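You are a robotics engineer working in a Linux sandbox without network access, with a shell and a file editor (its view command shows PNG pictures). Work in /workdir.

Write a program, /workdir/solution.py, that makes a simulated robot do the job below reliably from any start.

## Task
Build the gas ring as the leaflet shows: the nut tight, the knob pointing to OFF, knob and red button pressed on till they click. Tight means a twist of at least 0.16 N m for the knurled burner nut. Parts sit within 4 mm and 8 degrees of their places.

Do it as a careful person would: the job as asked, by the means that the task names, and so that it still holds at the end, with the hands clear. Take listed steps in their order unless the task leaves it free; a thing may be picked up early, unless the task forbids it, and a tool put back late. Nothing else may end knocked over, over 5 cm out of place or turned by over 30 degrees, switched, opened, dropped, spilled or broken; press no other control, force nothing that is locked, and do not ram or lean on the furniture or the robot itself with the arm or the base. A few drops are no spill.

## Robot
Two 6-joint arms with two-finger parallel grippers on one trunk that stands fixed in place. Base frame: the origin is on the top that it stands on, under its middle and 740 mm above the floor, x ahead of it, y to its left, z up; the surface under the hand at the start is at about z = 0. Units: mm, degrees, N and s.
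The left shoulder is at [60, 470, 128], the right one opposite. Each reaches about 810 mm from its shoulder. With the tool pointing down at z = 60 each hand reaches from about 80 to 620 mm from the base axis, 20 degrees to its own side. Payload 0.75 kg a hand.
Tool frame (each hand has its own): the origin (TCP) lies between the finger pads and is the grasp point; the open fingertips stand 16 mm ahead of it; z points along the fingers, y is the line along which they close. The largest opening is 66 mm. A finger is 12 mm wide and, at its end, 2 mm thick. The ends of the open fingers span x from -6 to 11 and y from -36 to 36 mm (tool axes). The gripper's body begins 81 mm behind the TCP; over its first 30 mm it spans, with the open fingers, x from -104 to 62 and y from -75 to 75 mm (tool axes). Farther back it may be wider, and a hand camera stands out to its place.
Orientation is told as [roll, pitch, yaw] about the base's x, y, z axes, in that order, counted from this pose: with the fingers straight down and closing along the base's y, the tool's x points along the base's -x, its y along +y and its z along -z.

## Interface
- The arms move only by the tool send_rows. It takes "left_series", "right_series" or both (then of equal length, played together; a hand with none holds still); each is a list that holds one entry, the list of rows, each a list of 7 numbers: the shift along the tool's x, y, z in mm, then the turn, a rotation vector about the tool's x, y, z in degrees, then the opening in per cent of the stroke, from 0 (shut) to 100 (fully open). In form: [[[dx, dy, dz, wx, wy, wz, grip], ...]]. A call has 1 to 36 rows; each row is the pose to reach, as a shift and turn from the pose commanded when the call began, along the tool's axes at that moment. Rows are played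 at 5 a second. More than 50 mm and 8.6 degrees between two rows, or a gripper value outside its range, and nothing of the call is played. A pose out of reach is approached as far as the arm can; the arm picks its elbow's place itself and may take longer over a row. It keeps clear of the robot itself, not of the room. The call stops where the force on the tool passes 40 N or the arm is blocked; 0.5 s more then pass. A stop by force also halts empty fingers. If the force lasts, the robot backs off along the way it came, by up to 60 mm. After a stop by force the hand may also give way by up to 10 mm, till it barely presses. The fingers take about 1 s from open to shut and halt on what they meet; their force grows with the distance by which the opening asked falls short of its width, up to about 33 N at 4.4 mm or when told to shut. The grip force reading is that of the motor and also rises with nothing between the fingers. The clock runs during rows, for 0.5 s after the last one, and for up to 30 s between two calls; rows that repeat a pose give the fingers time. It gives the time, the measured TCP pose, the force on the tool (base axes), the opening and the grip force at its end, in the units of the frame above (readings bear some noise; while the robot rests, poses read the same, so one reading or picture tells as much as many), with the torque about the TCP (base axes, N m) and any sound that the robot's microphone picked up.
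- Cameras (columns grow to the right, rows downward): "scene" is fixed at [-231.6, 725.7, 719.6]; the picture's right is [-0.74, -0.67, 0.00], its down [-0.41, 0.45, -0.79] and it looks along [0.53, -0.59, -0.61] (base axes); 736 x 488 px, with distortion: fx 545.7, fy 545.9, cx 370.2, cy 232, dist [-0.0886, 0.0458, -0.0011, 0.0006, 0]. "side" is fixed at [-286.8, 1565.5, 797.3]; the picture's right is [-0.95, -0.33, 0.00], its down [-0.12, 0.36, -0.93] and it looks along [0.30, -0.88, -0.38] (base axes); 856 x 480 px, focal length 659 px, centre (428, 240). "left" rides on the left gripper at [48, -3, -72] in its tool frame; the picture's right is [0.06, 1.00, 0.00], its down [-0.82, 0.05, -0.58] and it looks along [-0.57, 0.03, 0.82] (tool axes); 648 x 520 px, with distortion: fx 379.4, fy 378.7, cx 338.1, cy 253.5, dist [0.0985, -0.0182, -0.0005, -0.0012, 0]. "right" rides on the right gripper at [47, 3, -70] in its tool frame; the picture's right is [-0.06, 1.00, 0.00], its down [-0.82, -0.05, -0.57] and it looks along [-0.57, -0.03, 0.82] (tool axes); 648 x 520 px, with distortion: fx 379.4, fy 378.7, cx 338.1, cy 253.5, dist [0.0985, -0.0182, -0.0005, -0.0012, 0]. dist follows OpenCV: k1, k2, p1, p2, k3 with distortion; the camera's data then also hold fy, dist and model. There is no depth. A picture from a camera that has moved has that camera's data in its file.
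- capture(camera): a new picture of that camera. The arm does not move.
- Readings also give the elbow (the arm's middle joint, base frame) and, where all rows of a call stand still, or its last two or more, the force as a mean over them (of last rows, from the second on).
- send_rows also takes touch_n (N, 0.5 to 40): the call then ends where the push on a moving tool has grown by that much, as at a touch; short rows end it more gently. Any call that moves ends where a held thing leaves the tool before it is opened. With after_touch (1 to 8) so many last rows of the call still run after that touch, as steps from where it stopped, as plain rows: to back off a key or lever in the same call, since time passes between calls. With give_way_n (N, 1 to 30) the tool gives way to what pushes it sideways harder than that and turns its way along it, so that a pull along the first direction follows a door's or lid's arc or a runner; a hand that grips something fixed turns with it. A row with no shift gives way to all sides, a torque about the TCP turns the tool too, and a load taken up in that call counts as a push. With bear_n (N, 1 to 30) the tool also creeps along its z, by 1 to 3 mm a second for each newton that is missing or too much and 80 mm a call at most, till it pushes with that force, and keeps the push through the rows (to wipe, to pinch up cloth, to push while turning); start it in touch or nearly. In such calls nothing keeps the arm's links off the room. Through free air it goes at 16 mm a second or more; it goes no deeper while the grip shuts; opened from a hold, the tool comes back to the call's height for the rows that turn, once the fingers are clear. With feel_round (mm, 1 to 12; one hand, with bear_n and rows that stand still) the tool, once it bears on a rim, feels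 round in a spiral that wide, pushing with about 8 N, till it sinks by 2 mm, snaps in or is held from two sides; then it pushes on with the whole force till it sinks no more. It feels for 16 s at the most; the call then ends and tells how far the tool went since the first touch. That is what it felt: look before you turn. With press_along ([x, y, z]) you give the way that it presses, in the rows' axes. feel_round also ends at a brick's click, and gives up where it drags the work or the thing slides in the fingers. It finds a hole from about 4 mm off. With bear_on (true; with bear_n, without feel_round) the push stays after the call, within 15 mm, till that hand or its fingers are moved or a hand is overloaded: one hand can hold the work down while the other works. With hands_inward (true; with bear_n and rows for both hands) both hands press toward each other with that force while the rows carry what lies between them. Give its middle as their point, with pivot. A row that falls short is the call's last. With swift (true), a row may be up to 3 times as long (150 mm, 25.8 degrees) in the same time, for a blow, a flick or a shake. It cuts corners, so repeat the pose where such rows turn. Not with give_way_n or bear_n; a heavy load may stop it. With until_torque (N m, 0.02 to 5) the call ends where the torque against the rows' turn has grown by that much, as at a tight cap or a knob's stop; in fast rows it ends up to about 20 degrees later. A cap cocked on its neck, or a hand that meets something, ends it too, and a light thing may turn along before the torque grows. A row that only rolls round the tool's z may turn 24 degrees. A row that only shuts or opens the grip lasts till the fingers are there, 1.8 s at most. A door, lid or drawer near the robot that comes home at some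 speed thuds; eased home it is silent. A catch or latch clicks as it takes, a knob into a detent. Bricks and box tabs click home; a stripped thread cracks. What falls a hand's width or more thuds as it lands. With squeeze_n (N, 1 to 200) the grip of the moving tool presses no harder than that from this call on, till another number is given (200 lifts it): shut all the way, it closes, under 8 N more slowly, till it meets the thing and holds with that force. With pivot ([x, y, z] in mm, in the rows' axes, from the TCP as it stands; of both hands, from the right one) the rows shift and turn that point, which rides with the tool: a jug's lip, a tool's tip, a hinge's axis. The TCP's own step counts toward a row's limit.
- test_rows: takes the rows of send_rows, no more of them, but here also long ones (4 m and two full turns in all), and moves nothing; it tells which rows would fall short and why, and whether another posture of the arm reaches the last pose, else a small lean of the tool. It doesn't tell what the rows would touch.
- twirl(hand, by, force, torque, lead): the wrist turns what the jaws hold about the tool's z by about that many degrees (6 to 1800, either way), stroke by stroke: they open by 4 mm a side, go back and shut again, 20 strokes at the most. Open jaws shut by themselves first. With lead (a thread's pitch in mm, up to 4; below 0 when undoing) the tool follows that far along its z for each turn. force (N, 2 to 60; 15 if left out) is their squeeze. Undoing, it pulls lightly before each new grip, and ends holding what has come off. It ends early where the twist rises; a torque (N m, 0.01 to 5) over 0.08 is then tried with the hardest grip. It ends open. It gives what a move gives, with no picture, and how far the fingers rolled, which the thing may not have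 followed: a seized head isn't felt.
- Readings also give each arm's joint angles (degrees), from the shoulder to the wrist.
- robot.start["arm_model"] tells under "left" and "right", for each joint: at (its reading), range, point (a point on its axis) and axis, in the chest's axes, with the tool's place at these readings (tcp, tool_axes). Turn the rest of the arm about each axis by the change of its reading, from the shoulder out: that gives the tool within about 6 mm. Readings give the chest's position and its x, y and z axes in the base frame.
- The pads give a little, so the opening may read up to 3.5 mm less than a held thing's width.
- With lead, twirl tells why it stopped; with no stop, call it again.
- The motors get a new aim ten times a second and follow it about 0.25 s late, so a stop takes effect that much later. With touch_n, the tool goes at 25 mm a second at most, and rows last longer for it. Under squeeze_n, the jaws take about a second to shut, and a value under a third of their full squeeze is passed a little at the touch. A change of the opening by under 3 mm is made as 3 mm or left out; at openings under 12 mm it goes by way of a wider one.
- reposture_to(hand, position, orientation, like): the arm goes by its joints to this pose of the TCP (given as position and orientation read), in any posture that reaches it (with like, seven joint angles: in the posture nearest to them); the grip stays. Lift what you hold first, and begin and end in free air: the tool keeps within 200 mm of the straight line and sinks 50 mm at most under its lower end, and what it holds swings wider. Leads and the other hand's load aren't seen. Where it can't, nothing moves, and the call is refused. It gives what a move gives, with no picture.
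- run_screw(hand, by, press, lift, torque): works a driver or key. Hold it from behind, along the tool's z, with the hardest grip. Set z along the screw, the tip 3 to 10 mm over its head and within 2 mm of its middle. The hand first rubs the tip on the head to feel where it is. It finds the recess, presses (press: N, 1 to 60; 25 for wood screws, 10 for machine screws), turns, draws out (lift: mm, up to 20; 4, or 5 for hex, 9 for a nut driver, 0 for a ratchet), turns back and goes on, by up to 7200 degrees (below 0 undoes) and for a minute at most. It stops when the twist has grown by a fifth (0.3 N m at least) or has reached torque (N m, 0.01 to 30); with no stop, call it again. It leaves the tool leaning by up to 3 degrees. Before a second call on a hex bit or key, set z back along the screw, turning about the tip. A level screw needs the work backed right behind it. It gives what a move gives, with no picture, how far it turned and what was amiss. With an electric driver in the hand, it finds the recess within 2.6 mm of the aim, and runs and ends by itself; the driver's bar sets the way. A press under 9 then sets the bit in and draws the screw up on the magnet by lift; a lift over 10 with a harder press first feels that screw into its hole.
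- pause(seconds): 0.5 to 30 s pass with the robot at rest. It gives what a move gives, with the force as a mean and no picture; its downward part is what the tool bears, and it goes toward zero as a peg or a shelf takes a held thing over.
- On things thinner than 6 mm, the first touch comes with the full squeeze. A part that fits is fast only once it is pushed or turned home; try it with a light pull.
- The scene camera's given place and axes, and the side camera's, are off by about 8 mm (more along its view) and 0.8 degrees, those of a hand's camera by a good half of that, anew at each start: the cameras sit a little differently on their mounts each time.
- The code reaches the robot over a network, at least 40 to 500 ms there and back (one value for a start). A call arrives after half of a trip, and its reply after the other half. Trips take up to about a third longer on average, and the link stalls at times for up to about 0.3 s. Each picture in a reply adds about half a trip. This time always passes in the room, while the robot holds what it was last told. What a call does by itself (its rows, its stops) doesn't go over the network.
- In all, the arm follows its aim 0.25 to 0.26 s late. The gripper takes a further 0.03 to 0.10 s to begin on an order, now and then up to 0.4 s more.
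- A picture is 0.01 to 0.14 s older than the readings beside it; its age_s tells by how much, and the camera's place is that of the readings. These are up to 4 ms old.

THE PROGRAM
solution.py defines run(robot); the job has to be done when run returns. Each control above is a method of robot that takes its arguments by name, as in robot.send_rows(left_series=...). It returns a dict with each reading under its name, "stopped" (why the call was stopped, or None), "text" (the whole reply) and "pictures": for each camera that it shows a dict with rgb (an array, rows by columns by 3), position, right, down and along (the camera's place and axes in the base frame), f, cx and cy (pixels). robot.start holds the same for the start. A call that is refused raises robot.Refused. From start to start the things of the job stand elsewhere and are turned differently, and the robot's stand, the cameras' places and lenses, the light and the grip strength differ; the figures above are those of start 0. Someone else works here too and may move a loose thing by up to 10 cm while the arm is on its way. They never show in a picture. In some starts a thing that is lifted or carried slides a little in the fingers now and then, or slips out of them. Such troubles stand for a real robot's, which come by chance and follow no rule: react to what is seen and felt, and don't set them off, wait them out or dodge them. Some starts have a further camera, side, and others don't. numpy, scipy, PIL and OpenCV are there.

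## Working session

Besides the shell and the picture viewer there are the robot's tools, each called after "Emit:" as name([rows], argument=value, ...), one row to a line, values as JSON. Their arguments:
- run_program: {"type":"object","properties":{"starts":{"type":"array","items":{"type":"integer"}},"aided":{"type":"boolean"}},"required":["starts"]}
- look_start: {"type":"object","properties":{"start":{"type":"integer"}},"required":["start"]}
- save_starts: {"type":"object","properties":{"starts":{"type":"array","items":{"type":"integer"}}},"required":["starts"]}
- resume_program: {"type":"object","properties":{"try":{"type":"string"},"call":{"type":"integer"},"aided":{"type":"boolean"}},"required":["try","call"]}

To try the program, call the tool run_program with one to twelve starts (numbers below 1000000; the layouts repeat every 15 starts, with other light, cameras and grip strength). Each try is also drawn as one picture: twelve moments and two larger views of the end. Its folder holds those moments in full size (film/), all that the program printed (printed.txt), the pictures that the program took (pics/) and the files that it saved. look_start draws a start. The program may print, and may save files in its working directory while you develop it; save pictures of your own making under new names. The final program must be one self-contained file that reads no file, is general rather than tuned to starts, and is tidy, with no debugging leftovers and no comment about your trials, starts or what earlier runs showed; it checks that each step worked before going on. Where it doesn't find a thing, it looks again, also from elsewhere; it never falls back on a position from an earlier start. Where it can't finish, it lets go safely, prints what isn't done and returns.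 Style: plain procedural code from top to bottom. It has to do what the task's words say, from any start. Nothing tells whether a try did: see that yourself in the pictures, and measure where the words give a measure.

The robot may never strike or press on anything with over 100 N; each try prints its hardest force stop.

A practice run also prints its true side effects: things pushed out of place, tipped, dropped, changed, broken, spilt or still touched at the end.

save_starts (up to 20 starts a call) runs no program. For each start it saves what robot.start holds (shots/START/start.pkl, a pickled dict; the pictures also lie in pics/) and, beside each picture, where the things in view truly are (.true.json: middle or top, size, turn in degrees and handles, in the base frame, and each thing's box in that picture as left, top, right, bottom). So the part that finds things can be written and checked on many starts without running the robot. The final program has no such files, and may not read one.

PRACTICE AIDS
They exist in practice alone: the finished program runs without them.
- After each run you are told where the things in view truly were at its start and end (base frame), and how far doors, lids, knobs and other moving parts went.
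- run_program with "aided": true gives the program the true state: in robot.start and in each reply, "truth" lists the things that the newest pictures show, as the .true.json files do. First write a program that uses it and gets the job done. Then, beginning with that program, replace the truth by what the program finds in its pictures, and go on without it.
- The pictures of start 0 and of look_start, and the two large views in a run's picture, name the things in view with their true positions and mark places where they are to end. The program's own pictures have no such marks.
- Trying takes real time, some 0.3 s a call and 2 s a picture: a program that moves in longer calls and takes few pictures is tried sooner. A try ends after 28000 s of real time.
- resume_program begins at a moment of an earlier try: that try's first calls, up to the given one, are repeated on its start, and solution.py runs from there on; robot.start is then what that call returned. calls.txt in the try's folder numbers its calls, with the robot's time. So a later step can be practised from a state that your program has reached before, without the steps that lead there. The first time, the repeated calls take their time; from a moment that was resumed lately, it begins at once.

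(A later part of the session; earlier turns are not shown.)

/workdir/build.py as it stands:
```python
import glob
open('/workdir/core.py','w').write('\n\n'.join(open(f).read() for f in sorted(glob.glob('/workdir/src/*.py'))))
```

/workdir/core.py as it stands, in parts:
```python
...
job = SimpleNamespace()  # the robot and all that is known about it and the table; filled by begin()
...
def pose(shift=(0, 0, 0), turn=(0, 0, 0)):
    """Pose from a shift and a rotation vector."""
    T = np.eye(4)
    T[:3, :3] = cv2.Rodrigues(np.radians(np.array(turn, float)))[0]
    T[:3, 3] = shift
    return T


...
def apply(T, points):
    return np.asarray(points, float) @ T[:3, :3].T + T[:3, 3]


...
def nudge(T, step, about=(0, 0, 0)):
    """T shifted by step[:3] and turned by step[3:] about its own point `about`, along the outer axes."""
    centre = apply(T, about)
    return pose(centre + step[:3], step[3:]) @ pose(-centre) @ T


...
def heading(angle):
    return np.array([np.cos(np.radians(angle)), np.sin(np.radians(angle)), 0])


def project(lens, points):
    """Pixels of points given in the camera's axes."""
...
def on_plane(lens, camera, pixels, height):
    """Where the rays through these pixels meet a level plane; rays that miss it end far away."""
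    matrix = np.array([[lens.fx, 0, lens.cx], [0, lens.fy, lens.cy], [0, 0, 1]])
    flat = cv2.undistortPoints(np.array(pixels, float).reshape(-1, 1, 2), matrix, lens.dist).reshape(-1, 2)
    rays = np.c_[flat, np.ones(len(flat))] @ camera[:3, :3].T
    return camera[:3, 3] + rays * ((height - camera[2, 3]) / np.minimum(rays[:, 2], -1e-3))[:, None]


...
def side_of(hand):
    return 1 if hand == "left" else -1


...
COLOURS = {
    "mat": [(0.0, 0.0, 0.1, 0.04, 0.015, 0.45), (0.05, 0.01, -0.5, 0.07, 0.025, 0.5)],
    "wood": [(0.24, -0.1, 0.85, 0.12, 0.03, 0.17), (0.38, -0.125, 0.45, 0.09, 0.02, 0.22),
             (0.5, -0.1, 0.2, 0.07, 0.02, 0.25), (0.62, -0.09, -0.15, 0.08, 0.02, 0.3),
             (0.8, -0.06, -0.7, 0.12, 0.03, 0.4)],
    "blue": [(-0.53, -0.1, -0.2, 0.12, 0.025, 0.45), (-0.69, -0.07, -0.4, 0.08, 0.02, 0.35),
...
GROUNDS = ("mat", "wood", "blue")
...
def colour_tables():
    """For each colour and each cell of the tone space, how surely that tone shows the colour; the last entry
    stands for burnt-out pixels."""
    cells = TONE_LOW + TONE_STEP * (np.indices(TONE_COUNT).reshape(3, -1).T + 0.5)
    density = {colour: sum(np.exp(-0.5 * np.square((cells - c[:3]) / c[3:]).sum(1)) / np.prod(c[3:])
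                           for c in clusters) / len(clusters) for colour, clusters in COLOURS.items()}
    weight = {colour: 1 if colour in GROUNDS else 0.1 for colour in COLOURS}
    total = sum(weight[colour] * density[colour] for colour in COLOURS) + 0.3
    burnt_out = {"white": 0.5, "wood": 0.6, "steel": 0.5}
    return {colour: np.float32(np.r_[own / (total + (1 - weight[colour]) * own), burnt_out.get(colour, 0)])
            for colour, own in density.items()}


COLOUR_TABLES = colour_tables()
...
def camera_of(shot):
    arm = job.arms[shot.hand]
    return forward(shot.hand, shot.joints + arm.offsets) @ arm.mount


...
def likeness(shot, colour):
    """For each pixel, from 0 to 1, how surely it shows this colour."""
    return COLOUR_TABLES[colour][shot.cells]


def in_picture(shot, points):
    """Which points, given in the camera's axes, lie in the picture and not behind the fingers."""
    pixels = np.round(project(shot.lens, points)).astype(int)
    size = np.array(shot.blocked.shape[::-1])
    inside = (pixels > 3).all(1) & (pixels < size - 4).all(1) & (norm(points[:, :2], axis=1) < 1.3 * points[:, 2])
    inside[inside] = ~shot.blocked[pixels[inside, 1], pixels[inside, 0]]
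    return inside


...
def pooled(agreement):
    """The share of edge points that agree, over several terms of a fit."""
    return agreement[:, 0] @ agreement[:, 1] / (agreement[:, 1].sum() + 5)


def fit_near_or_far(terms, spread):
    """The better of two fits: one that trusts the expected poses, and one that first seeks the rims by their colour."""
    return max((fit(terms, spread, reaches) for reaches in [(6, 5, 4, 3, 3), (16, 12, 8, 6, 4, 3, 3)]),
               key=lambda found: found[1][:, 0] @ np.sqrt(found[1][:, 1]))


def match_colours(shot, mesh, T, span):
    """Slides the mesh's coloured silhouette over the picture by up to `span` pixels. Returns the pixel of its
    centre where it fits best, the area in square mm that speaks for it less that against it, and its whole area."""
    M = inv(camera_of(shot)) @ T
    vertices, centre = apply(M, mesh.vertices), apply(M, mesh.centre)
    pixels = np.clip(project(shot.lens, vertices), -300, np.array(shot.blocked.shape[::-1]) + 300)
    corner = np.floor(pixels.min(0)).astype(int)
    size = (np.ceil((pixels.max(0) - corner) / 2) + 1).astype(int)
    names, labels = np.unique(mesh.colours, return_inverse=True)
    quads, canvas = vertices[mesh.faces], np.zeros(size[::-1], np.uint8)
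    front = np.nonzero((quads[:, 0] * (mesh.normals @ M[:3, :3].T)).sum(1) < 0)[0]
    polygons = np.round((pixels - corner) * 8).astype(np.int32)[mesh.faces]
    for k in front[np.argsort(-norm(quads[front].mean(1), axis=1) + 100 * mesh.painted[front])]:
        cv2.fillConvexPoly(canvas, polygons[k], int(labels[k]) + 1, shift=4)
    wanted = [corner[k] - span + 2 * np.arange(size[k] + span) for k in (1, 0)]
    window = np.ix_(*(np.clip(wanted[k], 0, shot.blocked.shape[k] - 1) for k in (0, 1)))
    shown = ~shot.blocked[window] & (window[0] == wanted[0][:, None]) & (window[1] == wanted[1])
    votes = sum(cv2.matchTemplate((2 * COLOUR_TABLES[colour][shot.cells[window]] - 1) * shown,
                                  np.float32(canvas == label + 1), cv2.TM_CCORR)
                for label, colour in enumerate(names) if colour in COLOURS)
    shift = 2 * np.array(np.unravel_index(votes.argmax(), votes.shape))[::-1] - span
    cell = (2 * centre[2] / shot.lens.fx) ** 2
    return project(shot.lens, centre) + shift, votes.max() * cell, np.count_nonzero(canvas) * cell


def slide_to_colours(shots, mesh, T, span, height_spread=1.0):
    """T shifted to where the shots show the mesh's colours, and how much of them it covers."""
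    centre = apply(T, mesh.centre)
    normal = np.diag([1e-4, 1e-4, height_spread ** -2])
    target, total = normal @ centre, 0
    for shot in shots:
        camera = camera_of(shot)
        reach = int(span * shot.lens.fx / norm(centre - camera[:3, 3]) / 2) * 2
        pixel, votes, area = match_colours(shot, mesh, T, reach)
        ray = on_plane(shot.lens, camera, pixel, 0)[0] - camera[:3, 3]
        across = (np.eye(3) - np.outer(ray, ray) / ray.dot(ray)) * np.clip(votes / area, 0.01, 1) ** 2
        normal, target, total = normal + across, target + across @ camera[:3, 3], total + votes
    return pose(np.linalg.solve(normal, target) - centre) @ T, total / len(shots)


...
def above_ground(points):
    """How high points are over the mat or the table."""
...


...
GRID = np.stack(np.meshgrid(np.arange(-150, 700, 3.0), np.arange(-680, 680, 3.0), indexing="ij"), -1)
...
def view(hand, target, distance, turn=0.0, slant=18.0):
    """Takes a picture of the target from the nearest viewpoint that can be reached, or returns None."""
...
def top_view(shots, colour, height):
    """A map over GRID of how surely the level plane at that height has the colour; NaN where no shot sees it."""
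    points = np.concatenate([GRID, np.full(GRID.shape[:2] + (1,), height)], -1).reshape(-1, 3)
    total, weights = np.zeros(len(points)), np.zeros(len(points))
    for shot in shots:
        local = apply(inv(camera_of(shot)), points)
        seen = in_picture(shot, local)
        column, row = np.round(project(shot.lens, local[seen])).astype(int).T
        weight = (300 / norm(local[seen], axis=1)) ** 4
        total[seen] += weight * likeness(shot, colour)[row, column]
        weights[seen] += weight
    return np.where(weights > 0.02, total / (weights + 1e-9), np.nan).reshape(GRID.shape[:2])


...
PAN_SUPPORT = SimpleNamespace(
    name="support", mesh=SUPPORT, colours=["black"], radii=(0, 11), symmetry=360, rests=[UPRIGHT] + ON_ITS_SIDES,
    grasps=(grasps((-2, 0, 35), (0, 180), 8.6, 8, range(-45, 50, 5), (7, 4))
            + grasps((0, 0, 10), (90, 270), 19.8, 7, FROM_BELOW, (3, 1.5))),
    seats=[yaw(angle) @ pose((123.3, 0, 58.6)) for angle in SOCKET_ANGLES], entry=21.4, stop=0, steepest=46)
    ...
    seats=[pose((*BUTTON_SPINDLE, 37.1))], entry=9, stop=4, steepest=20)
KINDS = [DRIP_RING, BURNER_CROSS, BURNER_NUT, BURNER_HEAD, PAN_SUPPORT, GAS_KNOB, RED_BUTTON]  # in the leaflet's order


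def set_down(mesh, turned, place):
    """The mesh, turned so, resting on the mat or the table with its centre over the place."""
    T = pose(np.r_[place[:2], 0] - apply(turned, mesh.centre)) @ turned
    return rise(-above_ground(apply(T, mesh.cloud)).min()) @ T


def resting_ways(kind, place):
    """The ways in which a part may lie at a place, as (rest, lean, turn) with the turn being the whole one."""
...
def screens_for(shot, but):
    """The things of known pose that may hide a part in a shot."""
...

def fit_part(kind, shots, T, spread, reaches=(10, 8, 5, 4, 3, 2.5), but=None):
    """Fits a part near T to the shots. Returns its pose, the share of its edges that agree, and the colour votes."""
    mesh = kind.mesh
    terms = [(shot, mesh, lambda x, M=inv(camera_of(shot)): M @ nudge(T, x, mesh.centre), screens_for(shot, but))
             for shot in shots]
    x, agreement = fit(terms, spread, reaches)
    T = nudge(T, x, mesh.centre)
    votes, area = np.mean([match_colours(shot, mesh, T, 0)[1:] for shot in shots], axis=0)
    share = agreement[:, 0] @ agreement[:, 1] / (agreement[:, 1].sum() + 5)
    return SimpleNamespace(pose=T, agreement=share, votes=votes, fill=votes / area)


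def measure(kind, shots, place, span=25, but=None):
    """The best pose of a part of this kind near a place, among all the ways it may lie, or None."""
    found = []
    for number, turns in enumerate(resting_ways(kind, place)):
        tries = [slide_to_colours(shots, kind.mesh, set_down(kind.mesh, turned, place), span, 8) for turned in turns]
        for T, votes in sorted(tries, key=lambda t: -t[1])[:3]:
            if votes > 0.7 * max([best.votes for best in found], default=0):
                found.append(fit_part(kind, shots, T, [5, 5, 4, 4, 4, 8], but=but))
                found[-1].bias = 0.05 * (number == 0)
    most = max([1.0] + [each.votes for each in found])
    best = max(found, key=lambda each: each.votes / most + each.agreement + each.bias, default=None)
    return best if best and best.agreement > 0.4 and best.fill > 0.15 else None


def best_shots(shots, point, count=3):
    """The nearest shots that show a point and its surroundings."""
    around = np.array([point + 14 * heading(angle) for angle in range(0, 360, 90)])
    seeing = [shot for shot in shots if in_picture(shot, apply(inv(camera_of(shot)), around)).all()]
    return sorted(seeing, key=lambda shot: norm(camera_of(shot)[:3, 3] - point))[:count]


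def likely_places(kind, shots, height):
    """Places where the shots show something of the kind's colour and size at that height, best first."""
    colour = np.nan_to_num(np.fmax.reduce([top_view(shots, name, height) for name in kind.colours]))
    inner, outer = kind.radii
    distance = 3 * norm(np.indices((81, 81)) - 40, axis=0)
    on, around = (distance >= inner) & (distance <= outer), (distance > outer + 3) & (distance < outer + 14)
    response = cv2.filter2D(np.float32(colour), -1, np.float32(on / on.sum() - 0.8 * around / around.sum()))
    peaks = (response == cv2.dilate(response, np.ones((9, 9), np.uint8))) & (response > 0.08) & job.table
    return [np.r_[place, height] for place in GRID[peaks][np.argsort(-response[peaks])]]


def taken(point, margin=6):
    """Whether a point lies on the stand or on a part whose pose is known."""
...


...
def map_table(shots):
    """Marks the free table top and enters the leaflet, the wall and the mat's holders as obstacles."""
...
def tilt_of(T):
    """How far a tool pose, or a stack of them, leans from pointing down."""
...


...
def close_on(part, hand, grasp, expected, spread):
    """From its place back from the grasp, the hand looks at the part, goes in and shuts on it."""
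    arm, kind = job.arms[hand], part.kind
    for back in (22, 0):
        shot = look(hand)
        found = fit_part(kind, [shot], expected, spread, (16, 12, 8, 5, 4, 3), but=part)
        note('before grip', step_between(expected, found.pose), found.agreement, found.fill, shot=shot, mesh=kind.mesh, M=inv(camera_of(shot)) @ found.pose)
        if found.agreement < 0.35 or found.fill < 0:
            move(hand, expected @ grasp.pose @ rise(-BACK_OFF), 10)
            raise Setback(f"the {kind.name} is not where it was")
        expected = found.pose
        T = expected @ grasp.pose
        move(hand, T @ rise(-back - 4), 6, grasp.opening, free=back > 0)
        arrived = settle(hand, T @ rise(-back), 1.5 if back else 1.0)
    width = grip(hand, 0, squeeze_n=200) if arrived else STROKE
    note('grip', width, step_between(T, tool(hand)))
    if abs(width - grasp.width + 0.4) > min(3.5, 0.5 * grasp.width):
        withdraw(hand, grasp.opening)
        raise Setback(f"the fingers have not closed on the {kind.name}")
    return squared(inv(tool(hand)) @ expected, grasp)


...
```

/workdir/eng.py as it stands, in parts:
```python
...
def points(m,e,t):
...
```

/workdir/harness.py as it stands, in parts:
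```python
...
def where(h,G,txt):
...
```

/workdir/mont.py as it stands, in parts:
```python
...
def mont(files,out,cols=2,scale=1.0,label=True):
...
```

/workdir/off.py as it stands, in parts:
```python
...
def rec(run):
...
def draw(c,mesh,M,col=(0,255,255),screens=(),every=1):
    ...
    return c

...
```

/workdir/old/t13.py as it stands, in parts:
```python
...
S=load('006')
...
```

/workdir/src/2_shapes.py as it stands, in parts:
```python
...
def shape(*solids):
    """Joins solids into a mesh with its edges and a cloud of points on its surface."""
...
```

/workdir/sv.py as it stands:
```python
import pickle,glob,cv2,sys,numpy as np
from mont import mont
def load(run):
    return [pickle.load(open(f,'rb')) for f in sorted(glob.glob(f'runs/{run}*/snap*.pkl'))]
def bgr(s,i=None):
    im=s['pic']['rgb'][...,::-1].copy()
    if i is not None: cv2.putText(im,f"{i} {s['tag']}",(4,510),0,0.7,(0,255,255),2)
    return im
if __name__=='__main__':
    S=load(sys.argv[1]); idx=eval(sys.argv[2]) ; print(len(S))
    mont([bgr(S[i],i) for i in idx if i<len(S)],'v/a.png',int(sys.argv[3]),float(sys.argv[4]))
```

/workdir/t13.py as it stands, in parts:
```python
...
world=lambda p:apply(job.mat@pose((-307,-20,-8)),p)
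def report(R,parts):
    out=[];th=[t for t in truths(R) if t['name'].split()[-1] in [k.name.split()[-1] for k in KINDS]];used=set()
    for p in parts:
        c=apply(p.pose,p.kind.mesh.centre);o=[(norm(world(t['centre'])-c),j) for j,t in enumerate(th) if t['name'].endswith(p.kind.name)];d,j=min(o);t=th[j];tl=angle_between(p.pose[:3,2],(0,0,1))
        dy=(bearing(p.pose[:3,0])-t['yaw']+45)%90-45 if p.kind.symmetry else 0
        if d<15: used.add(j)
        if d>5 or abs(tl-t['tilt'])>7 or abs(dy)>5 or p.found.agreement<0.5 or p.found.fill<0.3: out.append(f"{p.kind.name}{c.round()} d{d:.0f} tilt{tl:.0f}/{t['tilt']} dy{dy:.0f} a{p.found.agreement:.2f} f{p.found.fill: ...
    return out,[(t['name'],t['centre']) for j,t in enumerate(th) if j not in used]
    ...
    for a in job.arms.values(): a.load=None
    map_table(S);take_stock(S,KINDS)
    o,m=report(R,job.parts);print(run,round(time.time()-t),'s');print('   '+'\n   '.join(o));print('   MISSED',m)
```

View /workdir/v/a.png

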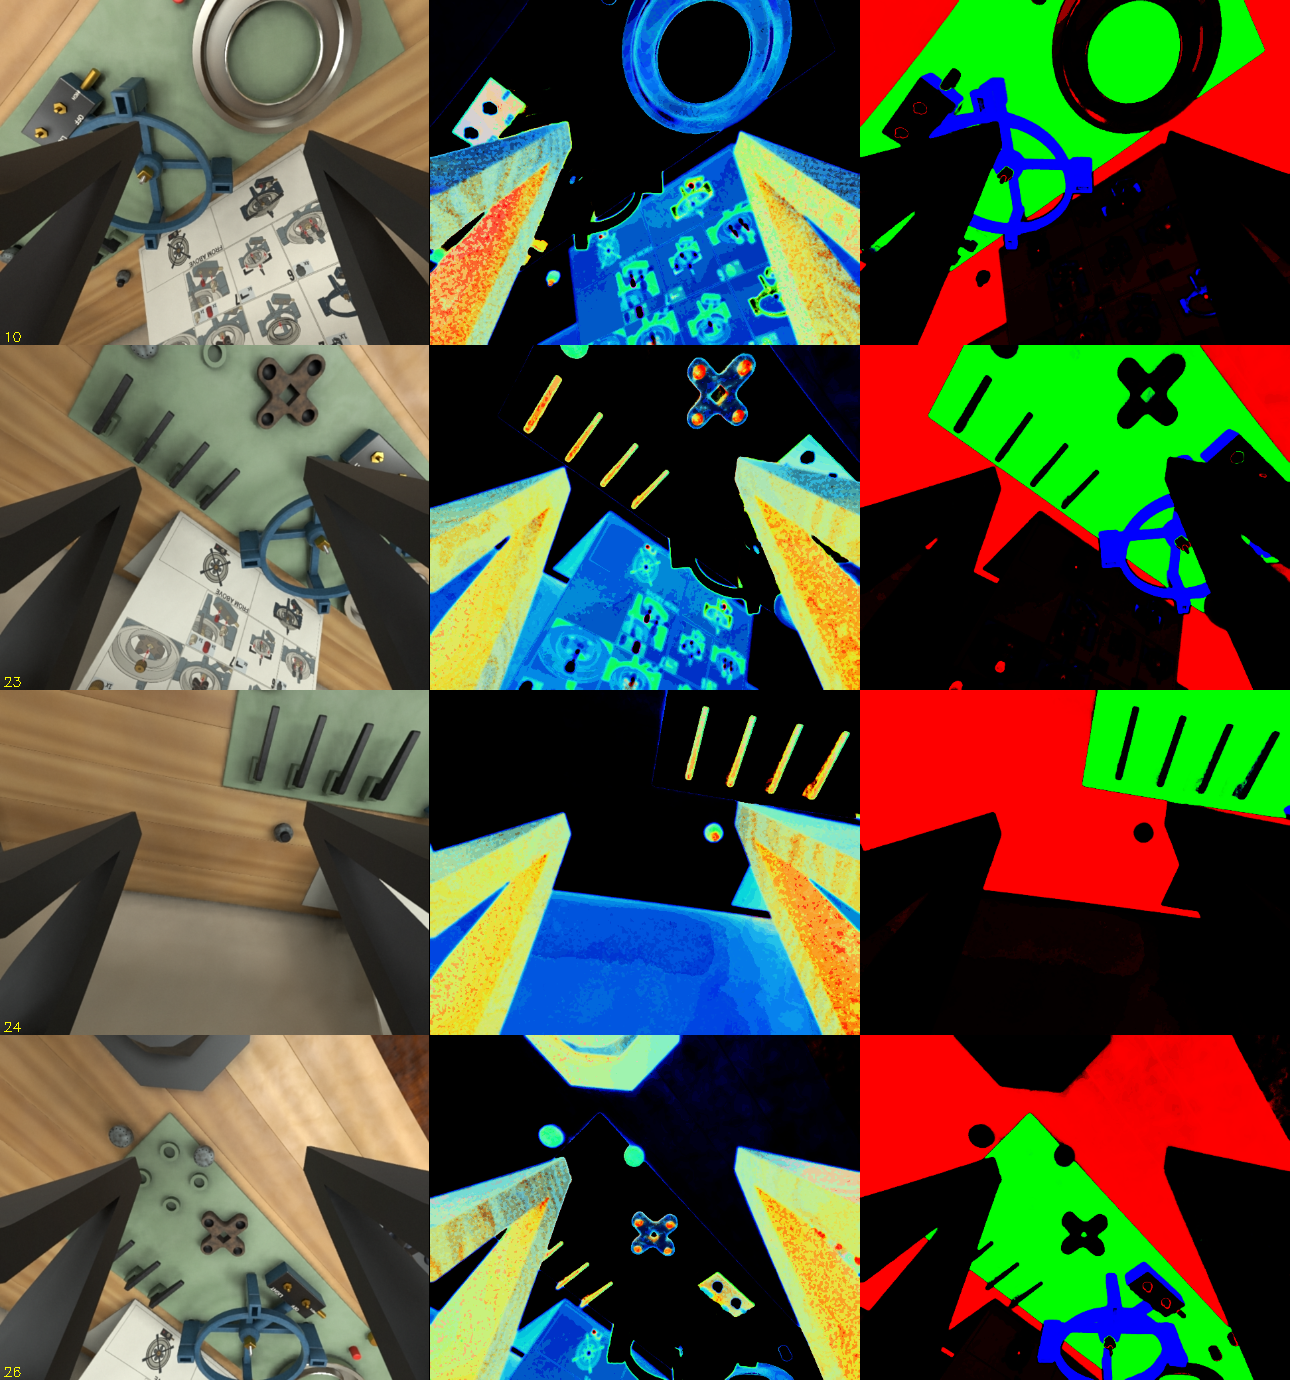

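```bash
cd /workdir; export OMP_NUM_THREADS=1; cat > ed.py <<'E'
def sub(f,a,b):
    f='/workdir/src/'+[n for n in __import__('os').listdir('/workdir/src') if n.startswith(f)][0]
    s=open(f).read();assert s.count(a)==1,(f,a,s.count(a));open(f,'w').write(s.replace(a,b))
def func(f,name,new):
    "replace a top-level function"
    import re
    f='/workdir/src/'+[n for n in __import__('os').listdir('/workdir/src') if n.startswith(f)][0]
    s=open(f).read();m=re.search(r'^def '+name+r'\(.*?(?=\n\n\n|\n?\Z)',s,re.S|re.M);assert m,name
    t=s[:m.start()]+new.strip('\n')+s[m.end():]
    open(f,'w').write(t.replace('\n\n\n\n\n\n','\n\n\n').rstrip('\n')+'\n')
E
python - <<'E'
from ed import *
func('4','match_colours','''
def match_colours(shot, mesh, T, span):
    """Slides the mesh's coloured silhouette over the picture by up to `span` pixels. Tells the pixel of its centre
    where it fits best, the area in square mm that speaks for it less that against it (votes), its whole area, and by
    how much its colours show more inside it than around it (contrast)."""
    M = inv(camera_of(shot)) @ T
    vertices, centre = apply(M, mesh.vertices), apply(M, mesh.centre)
    pixels = np.clip(project(shot.lens, vertices), -300, np.array(shot.blocked.shape[::-1]) + 300)
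    corner = np.floor(pixels.min(0)).astype(int) - 6
    size = (np.ceil((pixels.max(0) - corner) / 2) + 4).astype(int)
    names, labels = np.unique(mesh.colours, return_inverse=True)
    quads, canvas = vertices[mesh.faces], np.zeros(2 * size[::-1], np.uint8)
    front = np.nonzero((quads[:, 0] * (mesh.normals @ M[:3, :3].T)).sum(1) < 0)[0]
    polygons = np.round((pixels - corner) * 16).astype(np.int32)[mesh.faces]
    for k in front[np.argsort(-norm(quads[front].mean(1), axis=1) + 100 * mesh.painted[front])]:
        cv2.fillConvexPoly(canvas, polygons[k], int(labels[k]) + 1, shift=4)
    canvas = canvas[::2, ::2]
    wanted = [corner[k] - span + 2 * np.arange(size[k] + span) for k in (1, 0)]
    window = np.ix_(*(np.clip(wanted[k], 0, shot.blocked.shape[k] - 1) for k in (0, 1)))
    shown = ~shot.blocked[window] & (window[0] == wanted[0][:, None]) & (window[1] == wanted[1])
    likes = {label + 1: COLOUR_TABLES[colour][shot.cells[window]] for label, colour in enumerate(names)
             if colour in COLOURS and (canvas == label + 1).any()}
    votes = sum((cv2.matchTemplate((2 * like - 1) * shown, np.float32(canvas == label), cv2.TM_CCORR)
                 for label, like in likes.items()), np.zeros((span + 1, span + 1)))
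    row, column = np.unravel_index(votes.argmax(), votes.shape)
    under = np.s_[row:row + size[1], column:column + size[0]]
    like = np.max([np.zeros(shown.shape), *likes.values()], axis=0)[under]
    away = cv2.distanceTransform(np.uint8(canvas == 0), cv2.DIST_L2, 3)
    inside, around = (like[shown[under] & band] for band in (away == 0, (away > 1) & (away < 3.5)))
    cell = (2 * centre[2] / shot.lens.fx) ** 2
    return SimpleNamespace(pixel=project(shot.lens, centre) + 2 * np.array([column, row]) - span,
                           votes=votes.max() * cell, area=max(np.count_nonzero(canvas), 1) * cell,
                           contrast=inside.sum() / (len(inside) + 1) - around.sum() / (len(around) + 1))
''')
sub('4','''        pixel, votes, area = match_colours(shot, mesh, T, reach)
        ray = on_plane(shot.lens, camera, pixel, 0)[0] - camera[:3, 3]
        across = (np.eye(3) - np.outer(ray, ray) / ray.dot(ray)) * np.clip(votes / area, 0.01, 1) ** 2
        normal, target, total = normal + across, target + across @ camera[:3, 3], total + votes
''','''        match = match_colours(shot, mesh, T, reach)
        ray = on_plane(shot.lens, camera, match.pixel, 0)[0] - camera[:3, 3]
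        across = (np.eye(3) - np.outer(ray, ray) / ray.dot(ray)) * np.clip(match.votes / match.area, 0.01, 1) ** 2
        normal, target, total = normal + across, target + across @ camera[:3, 3], total + match.votes
''')
sub('4','''weight = {colour: 1 if colour in GROUNDS else 0.1 for colour in COLOURS}''','''weight = {colour: 1 if colour in GROUNDS else 0.04 for colour in COLOURS}''')
func('7','fit_part','''
def fit_part(kind, shots, T, spread, but=None):
    """Fits a part near T to the shots. Tells its pose, the share of its edges that agree, and how its colours match."""
    mesh = kind.mesh
    terms = [(shot, mesh, lambda x, M=inv(camera_of(shot)): M @ nudge(T, x, mesh.centre), screens_for(shot, but))
             for shot in shots]
    x, agreement = fit_near_or_far(terms, spread)
    T = nudge(T, x, mesh.centre)
    matches = [match_colours(shot, mesh, T, 0) for shot in shots]
    return SimpleNamespace(pose=T, agreement=pooled(agreement), votes=np.mean([match.votes for match in matches]),
                           contrast=np.mean([match.contrast for match in matches]))
''')
sub('7','best.agreement > 0.4 and best.fill > 0.15','best.agreement > 0.4 and best.contrast > 0.25')
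func('7','take_stock','''
def middle_of(part):
    return apply(part.pose, part.kind.mesh.centre)


def on_table(point):
    cell = np.round((point[:2] - GRID[0, 0]) / 3).astype(int)
    return (cell >= 0).all() and (cell < job.table.shape).all() and job.table[tuple(cell)]


def take_stock(shots, kinds):
    """Adds the parts that the shots show to those that are known."""
    for kind in kinds:
        heights = {round(0.8 * np.ptp(apply(rest, kind.mesh.vertices)[:, 2]) / 10) * 10 + 4 for rest in kind.rests}
        for height in sorted(heights, reverse=True):
            for place in likely_places(kind, shots, height)[:25]:
                seeing = best_shots(shots, place)
                if sum(part.kind is kind for part in job.parts) == len(kind.seats) or not seeing or taken(place, 14):
                    continue
                found = measure(kind, seeing, place, 45 if kind is PAN_SUPPORT else 15)
                part = SimpleNamespace(kind=kind, pose=found and found.pose, held=False, seat=None, found=found)
                if found and on_table(middle_of(part)) and all(norm(middle_of(part) - middle_of(known)) > 18 for known in job.parts):
                    job.parts.append(part)
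''')
sub('9','''fit_part(kind, [shot], expected, spread, (16, 12, 8, 5, 4, 3), but=part)''','''fit_part(kind, [shot], expected, spread, but=part)''')
sub('9','found.agreement, found.fill,','found.agreement, found.contrast,')
sub('9','found.fill < 0:','found.contrast < 0.1:')
sub('a','found.fill','found.contrast')
E
python build.py; sed -i 's/found.fill<0.3/found.contrast<0.45/; s/found.fill/found.contrast/g' t13.py
cat > r13.sh <<'E'
export OMP_NUM_THREADS=1; python build.py
(python t13.py 1 5 8 10 > v/o1.txt 2>&1 & python t13.py 14 18 29 42 > v/o2.txt 2>&1; wait); cat v/o1.txt v/o2.txt | cut -c1-250
E
bash r13.sh
```

```text
009_start1 25 s
   head[ 418. -162.   37.] d144 tilt90/180 dy0 a0.44 f0.45
   support[  10. -357.   28.] d385 tilt5/3 dy-24 a0.41 f0.29
   support[ -10. -375.   18.] d407 tilt1/3 dy-11 a0.47 f0.28
   MISSED [('burner head', [515.0, -264.0, 17.0]), ('pan support', [388.0, -160.0, 28.0]), ('pan support', [388.0, -334.0, 29.0])]
009_start5 23 s
   head[ 123. -325.   29.] d13 tilt2/0 dy0 a0.64 f0.54
   head[ 140. -157.   14.] d1 tilt82/90 dy0 a0.71 f0.76
   support[ 399. -157.   31.] d5 tilt4/3 dy-6 a0.63 f0.54
   support[ 425. -160.   30.] d30 tilt3/3 dy0 a0.46 f0.44
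   button[-97. -80.  12.] d462 tilt91/0 dy0 a0.56 f0.36
   MISSED [('pan support', [388.0, -218.0, 29.0]), ('igniter button', [299.0, 151.0, 18.0])]
009_start8 24 s
   
   MISSED []
009_start10 22 s
   
   MISSED []
009_start14 21 s
   head[ 349. -437.    8.] d9 tilt1/180 dy0 a0.86 f0.68
   support[ -58. -435.   -1.] d460 tilt93/3 dy-10 a0.41 f0.27
   knob[-100. -385.   14.] d707 tilt90/0 dy-19 a0.42 f0.42
   MISSED [('pan support', [388.0, -334.0, 29.0]), ('knurled burner nut', [190.0, 174.0, 16.0]), ('gas knob', [56.0, 304.0, 13.0])]
009_start18 24 s
   support[ 399. -160.   30.] d13 tilt5/3 dy0 a0.68 f0.44
   MISSED []
009_start29 25 s
   head[ 106. -318.   27.] d10 tilt6/0 dy0 a0.49 f0.43
   head[ 349. -436.    8.] d9 tilt2/180 dy0 a0.72 f0.62
   knob[685. 637.  27.] d714 tilt91/0 dy-4 a0.43 f0.25
   MISSED [('gas knob', [56.0, 304.0, 13.0])]
009_start42 23 s
   support[-13. 363.  24.] d658 tilt9/3 dy32 a0.55 f0.33
   MISSED [('pan support', [388.0, -334.0, 29.0])]
```

```bash
cd /workdir; export OMP_NUM_THREADS=1; python - <<'E'
from ed import *
func('7','take_stock','''
def take_stock(shots, kinds):
    """Adds the parts that the shots show to those that are known, the plainest first."""
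    finds = []
    for kind in kinds:
        heights = {round(0.8 * np.ptp(apply(rest, kind.mesh.vertices)[:, 2]) / 10) * 10 + 4 for rest in kind.rests}
        for place in [place for height in heights for place in likely_places(kind, shots, height)[:5 + 5 * len(kind.seats)]]:
            seeing = best_shots(shots, place)
            plain = [found for found in finds if found.score > 1.4]
            if seeing and distance_to(place[None], job.parts + plain) > 12:
                finds += filter(None, [measure(kind, seeing, place, 45 if kind is PAN_SUPPORT else 15)])
    for found in sorted(finds, key=lambda found: -found.score):
        if (sum(part.kind is found.kind for part in job.parts) < len(found.kind.seats) and on_table(middle_of(found))
                and distance_to(core_of(found), job.parts) > 4):
            job.parts.append(SimpleNamespace(kind=found.kind, pose=found.pose, held=False, seat=None, found=found))
''')
func('7','taken','''
def core_of(part):
    """Points inside a part."""
    return apply(part.pose, 0.8 * part.kind.mesh.cloud[::5] + 0.2 * part.kind.mesh.centre)


def distance_to(points, parts):
    """How near the points come to the stand or to one of these parts."""
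    clouds = [apply(job.stand, STAND.cloud)] + [apply(part.pose, part.kind.mesh.cloud) for part in parts]
    return cKDTree(points).query(np.concatenate(clouds), distance_upper_bound=50)[0].min()
''')
sub('7','''    return SimpleNamespace(pose=T, agreement=pooled(agreement), votes=np.mean([match.votes for match in matches]),
                           contrast=np.mean([match.contrast for match in matches]))''','''    votes, contrast = np.mean([(match.votes, match.contrast) for match in matches], axis=0)
    return SimpleNamespace(kind=kind, pose=T, agreement=pooled(agreement), votes=votes, contrast=contrast,
                           score=pooled(agreement) + contrast)''')
sub('7','best.agreement > 0.4 and best.contrast > 0.25','best.agreement > 0.4 and best.score > 0.9')
E
bash r13.sh; cat > t21.py <<'E'
from t13 import *
out=[]
for run,p in (('14',(56,304,13)),('29',(56,304,13)),('5',(299,151,18)),('14',(347,-438,17))):
    R=rec('009_start'+run);S=[shot(R,i) for i in range(2,28)];P=world(p)
    for s in (best_shots(S,P,4)+[S[0]]*4)[:4]:
        u=project(s.lens,apply(inv(camera_of(s)),P));out.append(canvas(s,(*(u-60),120,120),280).im)
mont(out,'v/a.png',4)
E
python t21.py
```

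```text
009_start1 63 s
   
   MISSED []
009_start5 64 s
   head[ 141. -157.   15.] d1 tilt83/90 dy0 a0.68 f0.76
   head[ 123. -325.   29.] d13 tilt2/0 dy0 a0.64 f0.54
   button[-102. -122.   10.] d489 tilt90/0 dy0 a0.67 f0.39
   support[ -55. -454.    5.] d468 tilt91/3 dy-6 a0.65 f0.37
   MISSED [('pan support', [388.0, -218.0, 29.0]), ('igniter button', [299.0, 151.0, 18.0])]
009_start8 64 s
   
   MISSED []
009_start10 68 s
   
   MISSED []
009_start14 64 s
   head[ 349. -437.    8.] d9 tilt1/180 dy0 a0.87 f0.68
   MISSED [('knurled burner nut', [190.0, 174.0, 16.0])]
009_start18 60 s
   support[ 399. -160.   30.] d13 tilt5/3 dy0 a0.68 f0.44
   MISSED []
009_start29 66 s
   head[ 349. -436.    8.] d9 tilt2/180 dy0 a0.72 f0.62
   knob[ 107. -318.   25.] d626 tilt92/0 dy-29 a0.47 f0.47
   MISSED [('burner head', [106.0, -318.0, 17.0]), ('gas knob', [56.0, 304.0, 13.0])]
009_start42 64 s
   
   MISSED []
```

View /workdir/v/a.png

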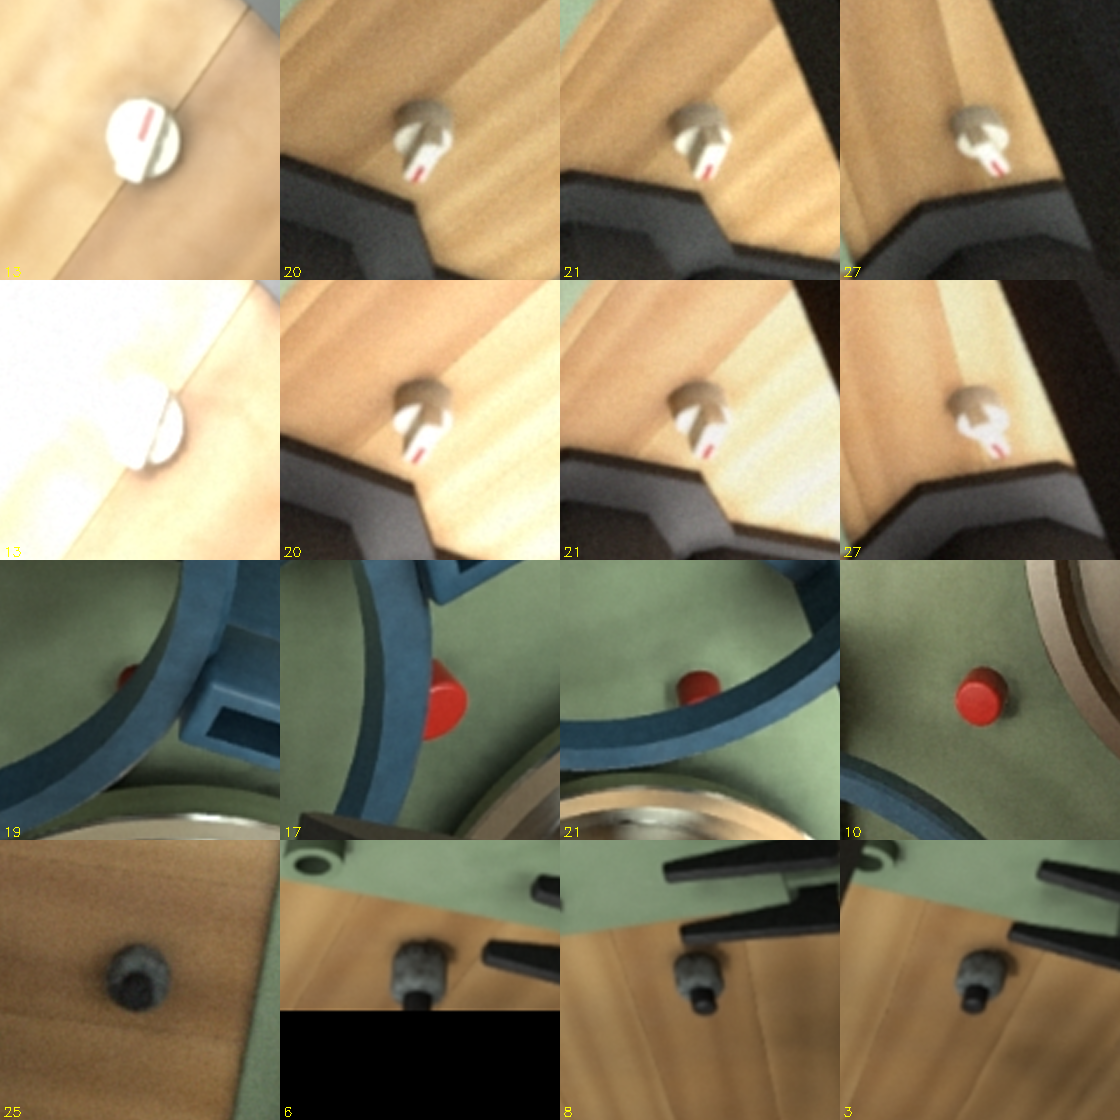

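```bash
cd /workdir; export OMP_NUM_THREADS=1; python - <<'E'
from ed import *
sub('4','''def in_picture(''','''def clearness(shot, points):
    """For each point, from 0 to 1, how well the shot shows it: not if the stand is in the way or the light too bright."""
    local = apply(inv(camera_of(shot)), points)
    seen, clear = in_picture(shot, local), np.zeros(len(points))
    column, row = np.round(project(shot.lens, local[seen])).astype(int).T
    cells = shot.cells[row, column]
    clear[seen] = np.where(cells < 0, 0.2, 1.01 - COLOUR_TABLES["blue"][cells])
    return clear


def in_picture(''')
sub('6','''        weight = (300 / norm(local[seen], axis=1)) ** 4
''','''        weight = (300 / norm(local[seen], axis=1)) ** 4 * (1 if colour == "blue" else clearness(shot, points[seen]))
''')
sub('6','weights > 0.02','weights > 0.005')
func('6','survey','''
def survey(hand, aside=0):
    """Pictures of the hand's own half of the table."""
    shots = [view(hand, (x, side_of(hand) * y, 10), distance, side_of(hand) * (turn + aside), slant + abs(aside) / 3)
             for x, y, distance, turn, slant in TABLE_VIEWS]
    return [shot for shot in shots if shot]
''')
func('7','best_shots','''
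def best_shots(shots, point, count=3):
    """The shots that show a point and its surroundings best."""
    around = np.array([point + radius * heading(angle) for angle in range(0, 360, 45) for radius in (8, 18)])
    clear = np.array([clearness(shot, around) for shot in shots])
    merits = clear.mean(1) ** 3 * (clear.min(1) > 0) / [norm(camera_of(shot)[:3, 3] - point) ** 2 for shot in shots]
    return [shots[k] for k in np.argsort(-merits)[:count] if merits[k] > merits.max() / 6]
''')
func('7','measure','''
def measure(kind, shots, place, span, known=None):
    """The best pose of a part of this kind near a place, among all the ways it may lie, or None."""
    finds = [fit_part(kind, shots, known.pose, RESTING, known)] if known else []
    for turns in resting_ways(kind, place):
        tries = [slide_to_colours(shots, kind.mesh, set_down(kind.mesh, turned, place), span, 8) for turned in turns]
        for T, votes in sorted(tries, key=lambda found: -found[1])[:3]:
            if votes > 0.7 * max([found.votes for found in finds], default=0):
                finds.append(fit_part(kind, shots, T, RESTING, known))
    most = max([1.0] + [found.votes for found in finds])

    def merit(found):
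        afloat = abs(above_ground(apply(found.pose, kind.mesh.cloud)).min())
        return found.votes / most + found.agreement + 0.05 * (found.pose[2, 2] > 0.8) - np.clip(afloat - 4, 0, 6) / 20

    best = max(finds, key=merit, default=None)
    return best if best and best.agreement > 0.4 and best.score > 0.9 else None
''')
sub('7','''def set_down(''','''RESTING = [5, 5, 4, 4, 4, 8]  # how far a part's pose may be from a first guess


def set_down(''')
sub('7','''# in the leaflet's order


RESTING''','''# in the leaflet's order
RESTING''')
func('7','take_stock','''
def find_all(shots, kinds, known):
    """The parts of these kinds that the shots show on the table besides the known ones, the plainest first."""
    finds, apart = [], []
    for kind in kinds:
        heights = {round(0.8 * np.ptp(apply(rest, kind.mesh.vertices)[:, 2]) / 10) * 10 + 4 for rest in kind.rests}
        for place in [place for height in heights for place in likely_places(kind, shots, height)[:5 + 4 * len(kind.seats)]]:
            seeing = best_shots(shots, place)
            if seeing and distance_to(place[None], known + [found for found in finds if found.score > 1.3]) > 12:
                finds += filter(None, [measure(kind, seeing, place, 45 if kind is PAN_SUPPORT else 15)])
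    for found in sorted(finds, key=lambda found: -found.score):
        if on_table(middle_of(found)) and distance_to(core_of(found), known + apart) > 4:
            apart.append(found)
    return [SimpleNamespace(kind=found.kind, pose=found.pose, held=False, seat=None, found=found) for found in apart]


def missing(kind):
    return sum(part.kind is kind for part in job.parts) < len(kind.seats)


def take_stock(shots):
    """Adds the parts that the shots show to those that are known."""
    for part in find_all(shots, list(filter(missing, KINDS)), job.parts):
        if missing(part.kind):
            job.parts.append(part)
''')
E
sed -i 's/take_stock(S,KINDS)/take_stock(S)/' t13.py; bash r13.sh
```

```text
009_start1 51 s
   
   MISSED []
009_start5 55 s
   head[ 141. -157.   15.] d1 tilt83/90 dy0 a0.68 f0.76
   support[ 432. -211.  -13.] d56 tilt6/3 dy0 a0.58 f0.64
   head[  37. -649.   20.] d336 tilt1/0 dy0 a0.53 f0.41
   MISSED [('burner head', [115.0, -323.0, 17.0]), ('pan support', [388.0, -218.0, 29.0])]
009_start8 60 s
   
   MISSED []
009_start10 59 s
   
   MISSED []
009_start14 52 s
   
   MISSED [('knurled burner nut', [190.0, 174.0, 16.0]), ('gas knob', [56.0, 304.0, 13.0])]
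009_start18 50 s
   support[ 399. -160.   30.] d13 tilt5/3 dy0 a0.68 f0.44
   MISSED []
009_start29 49 s
   knob[ 106. -318.   19.] d625 tilt174/0 dy-35 a0.64 f0.45
   head[ -80. -613.   18.] d350 tilt90/0 dy0 a0.64 f0.26
   MISSED [('burner head', [106.0, -318.0, 17.0]), ('gas knob', [56.0, 304.0, 13.0])]
009_start42 53 s
   
   MISSED []
```

```bash
cd /workdir; export OMP_NUM_THREADS=1; cat > t21.py <<'E'
from t13 import *
out=[]
for run,p,k in (('14',(56,304,13),5),('29',(106,-318,17),3),('5',(115,-323,17),3),('5',(388,-218,39),4)):
    R=rec('009_start'+run);S=[shot(R,i) for i in range(2,28)];P=world(p);K=KINDS[k];job.parts=[]
    for a in job.arms.values(): a.load=None
    map_table(S)
    h=round(0.8*K.mesh.vertices[:,2].max()/10)*10+4
    L=likely_places(K,S,h);print(run,[(i,l.round()) for i,l in enumerate(L) if norm(l[:2]-P[:2])<40],len(L))
    B=best_shots(S,P);f=measure(K,B,P,15)
    if f: print(f.agreement,f.contrast,middle_of(f)-P,180-tilt_of(f.pose))
    for s in (B+[S[0]]*4)[:3]:
        u=project(s.lens,apply(inv(camera_of(s)),P));c=canvas(s,(*(u-60),120,120),210);out.append(c.im)
        if f: draw(c,K.mesh,inv(camera_of(s))@f.pose)
        s.rgb=(255*np.dstack([likeness(s,c) for c in (K.colours[0],'wood',K.colours[-1])])).astype(np.uint8);out.append(canvas(s,(*(u-60),120,120),210).im)
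mont(out,'v/a.png',6)
E
python t21.py
```

```text
14 [(17, array([ 57., 304.,  24.]))] 96
0.819047619047619 0.589174050724724 [-0.8  -0.36  0.16] 2.403249815750115
29 [(2, array([ 108., -317.,   34.]))] 123
5 [(2, array([ 123., -323.,   34.]))] 117
0.6547619047619048 0.5323236523551931 [-0.7  -0.72 12.62] 1.506524836815231
5 [(2, array([ 423., -218.,   44.])), (10, array([ 390., -221.,   44.])), (13, array([ 366., -221.,   44.]))] 101
0.8202247191011236 0.545352246797223 [  0.21  -0.85 -10.1 ] 4.046632166741176
```

View /workdir/v/a.png

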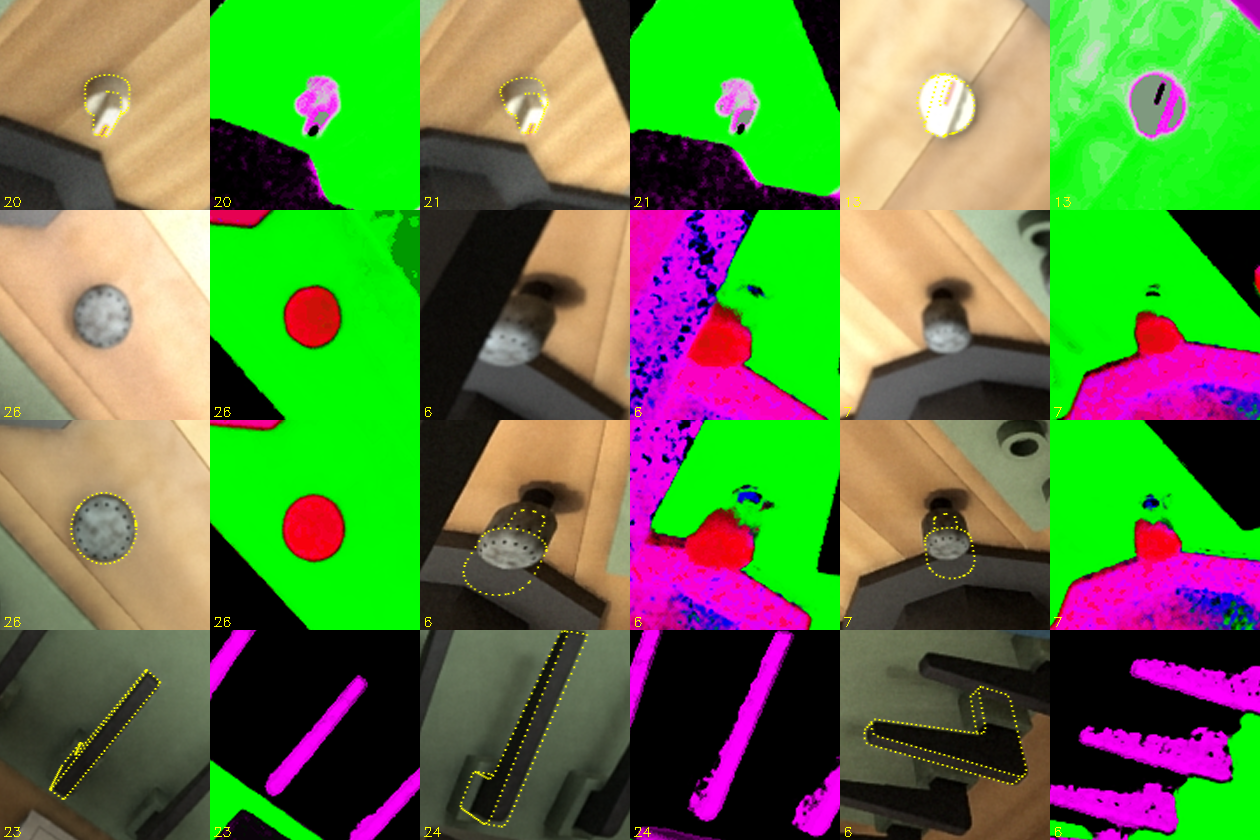

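```bash
cd /workdir; export OMP_NUM_THREADS=1; python - <<'E'
from ed import *
func('7','likely_places','''
def likely_places(kind, shots, height):
    """Places where the shots show something of the kind's colour and size at that height, best first."""
    colour = np.nan_to_num(np.fmax.reduce([top_view(shots, name, height) for name in kind.colours]))
    ground = np.nan_to_num(top_view(shots, "mat", height) + top_view(shots, "wood", height))
    inner, outer = kind.radii
    distance = 3 * norm(np.indices((81, 81)) - 40, axis=0)
    on, around = (distance >= inner) & (distance <= outer), (distance > outer + 3) & (distance < outer + 14)
    response = cv2.filter2D(colour, -1, on / on.sum()) - 0.4 * cv2.filter2D(colour + 1 - ground, -1, around / around.sum())
    peaks = (response == cv2.dilate(response, np.ones((9, 9), np.uint8))) & (response > 0.08) & job.table
    return [np.r_[place, height] for place in GRID[peaks][np.argsort(-response[peaks])]]
''')
sub('7','place), span, 8) for turned','place), span) for turned')
sub('4','def slide_to_colours(shots, mesh, T, span, height_spread=1.0):','def slide_to_colours(shots, mesh, T, span):')
sub('4','np.diag([1e-4, 1e-4, height_spread ** -2])','np.diag([1e-4, 1e-4, 0.5])')
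sub('4','"""T shifted to where the shots show','"""T shifted, at about its height, to where the shots show')
sub('7','RESTING = [5, 5, 4, 4, 4, 8]','RESTING = [5, 5, 2, 4, 4, 8]')
E
bash r13.sh
```

```text
009_start1 67 s
   
   MISSED []
009_start5 73 s
   
   MISSED []
009_start8 77 s
   
   MISSED []
009_start10 73 s
   
   MISSED []
009_start14 68 s
   head[ 350. -441.   13.] d6 tilt90/180 dy0 a0.76 f0.70
   MISSED [('knurled burner nut', [190.0, 174.0, 16.0])]
009_start18 67 s
   support[ 400. -160.   30.] d13 tilt4/3 dy0 a0.57 f0.44
   MISSED []
009_start29 75 s
   head[ -81. -613.   17.] d351 tilt89/0 dy0 a0.67 f0.27
   MISSED [('burner head', [106.0, -318.0, 17.0])]
009_start42 70 s
   
   MISSED []
```

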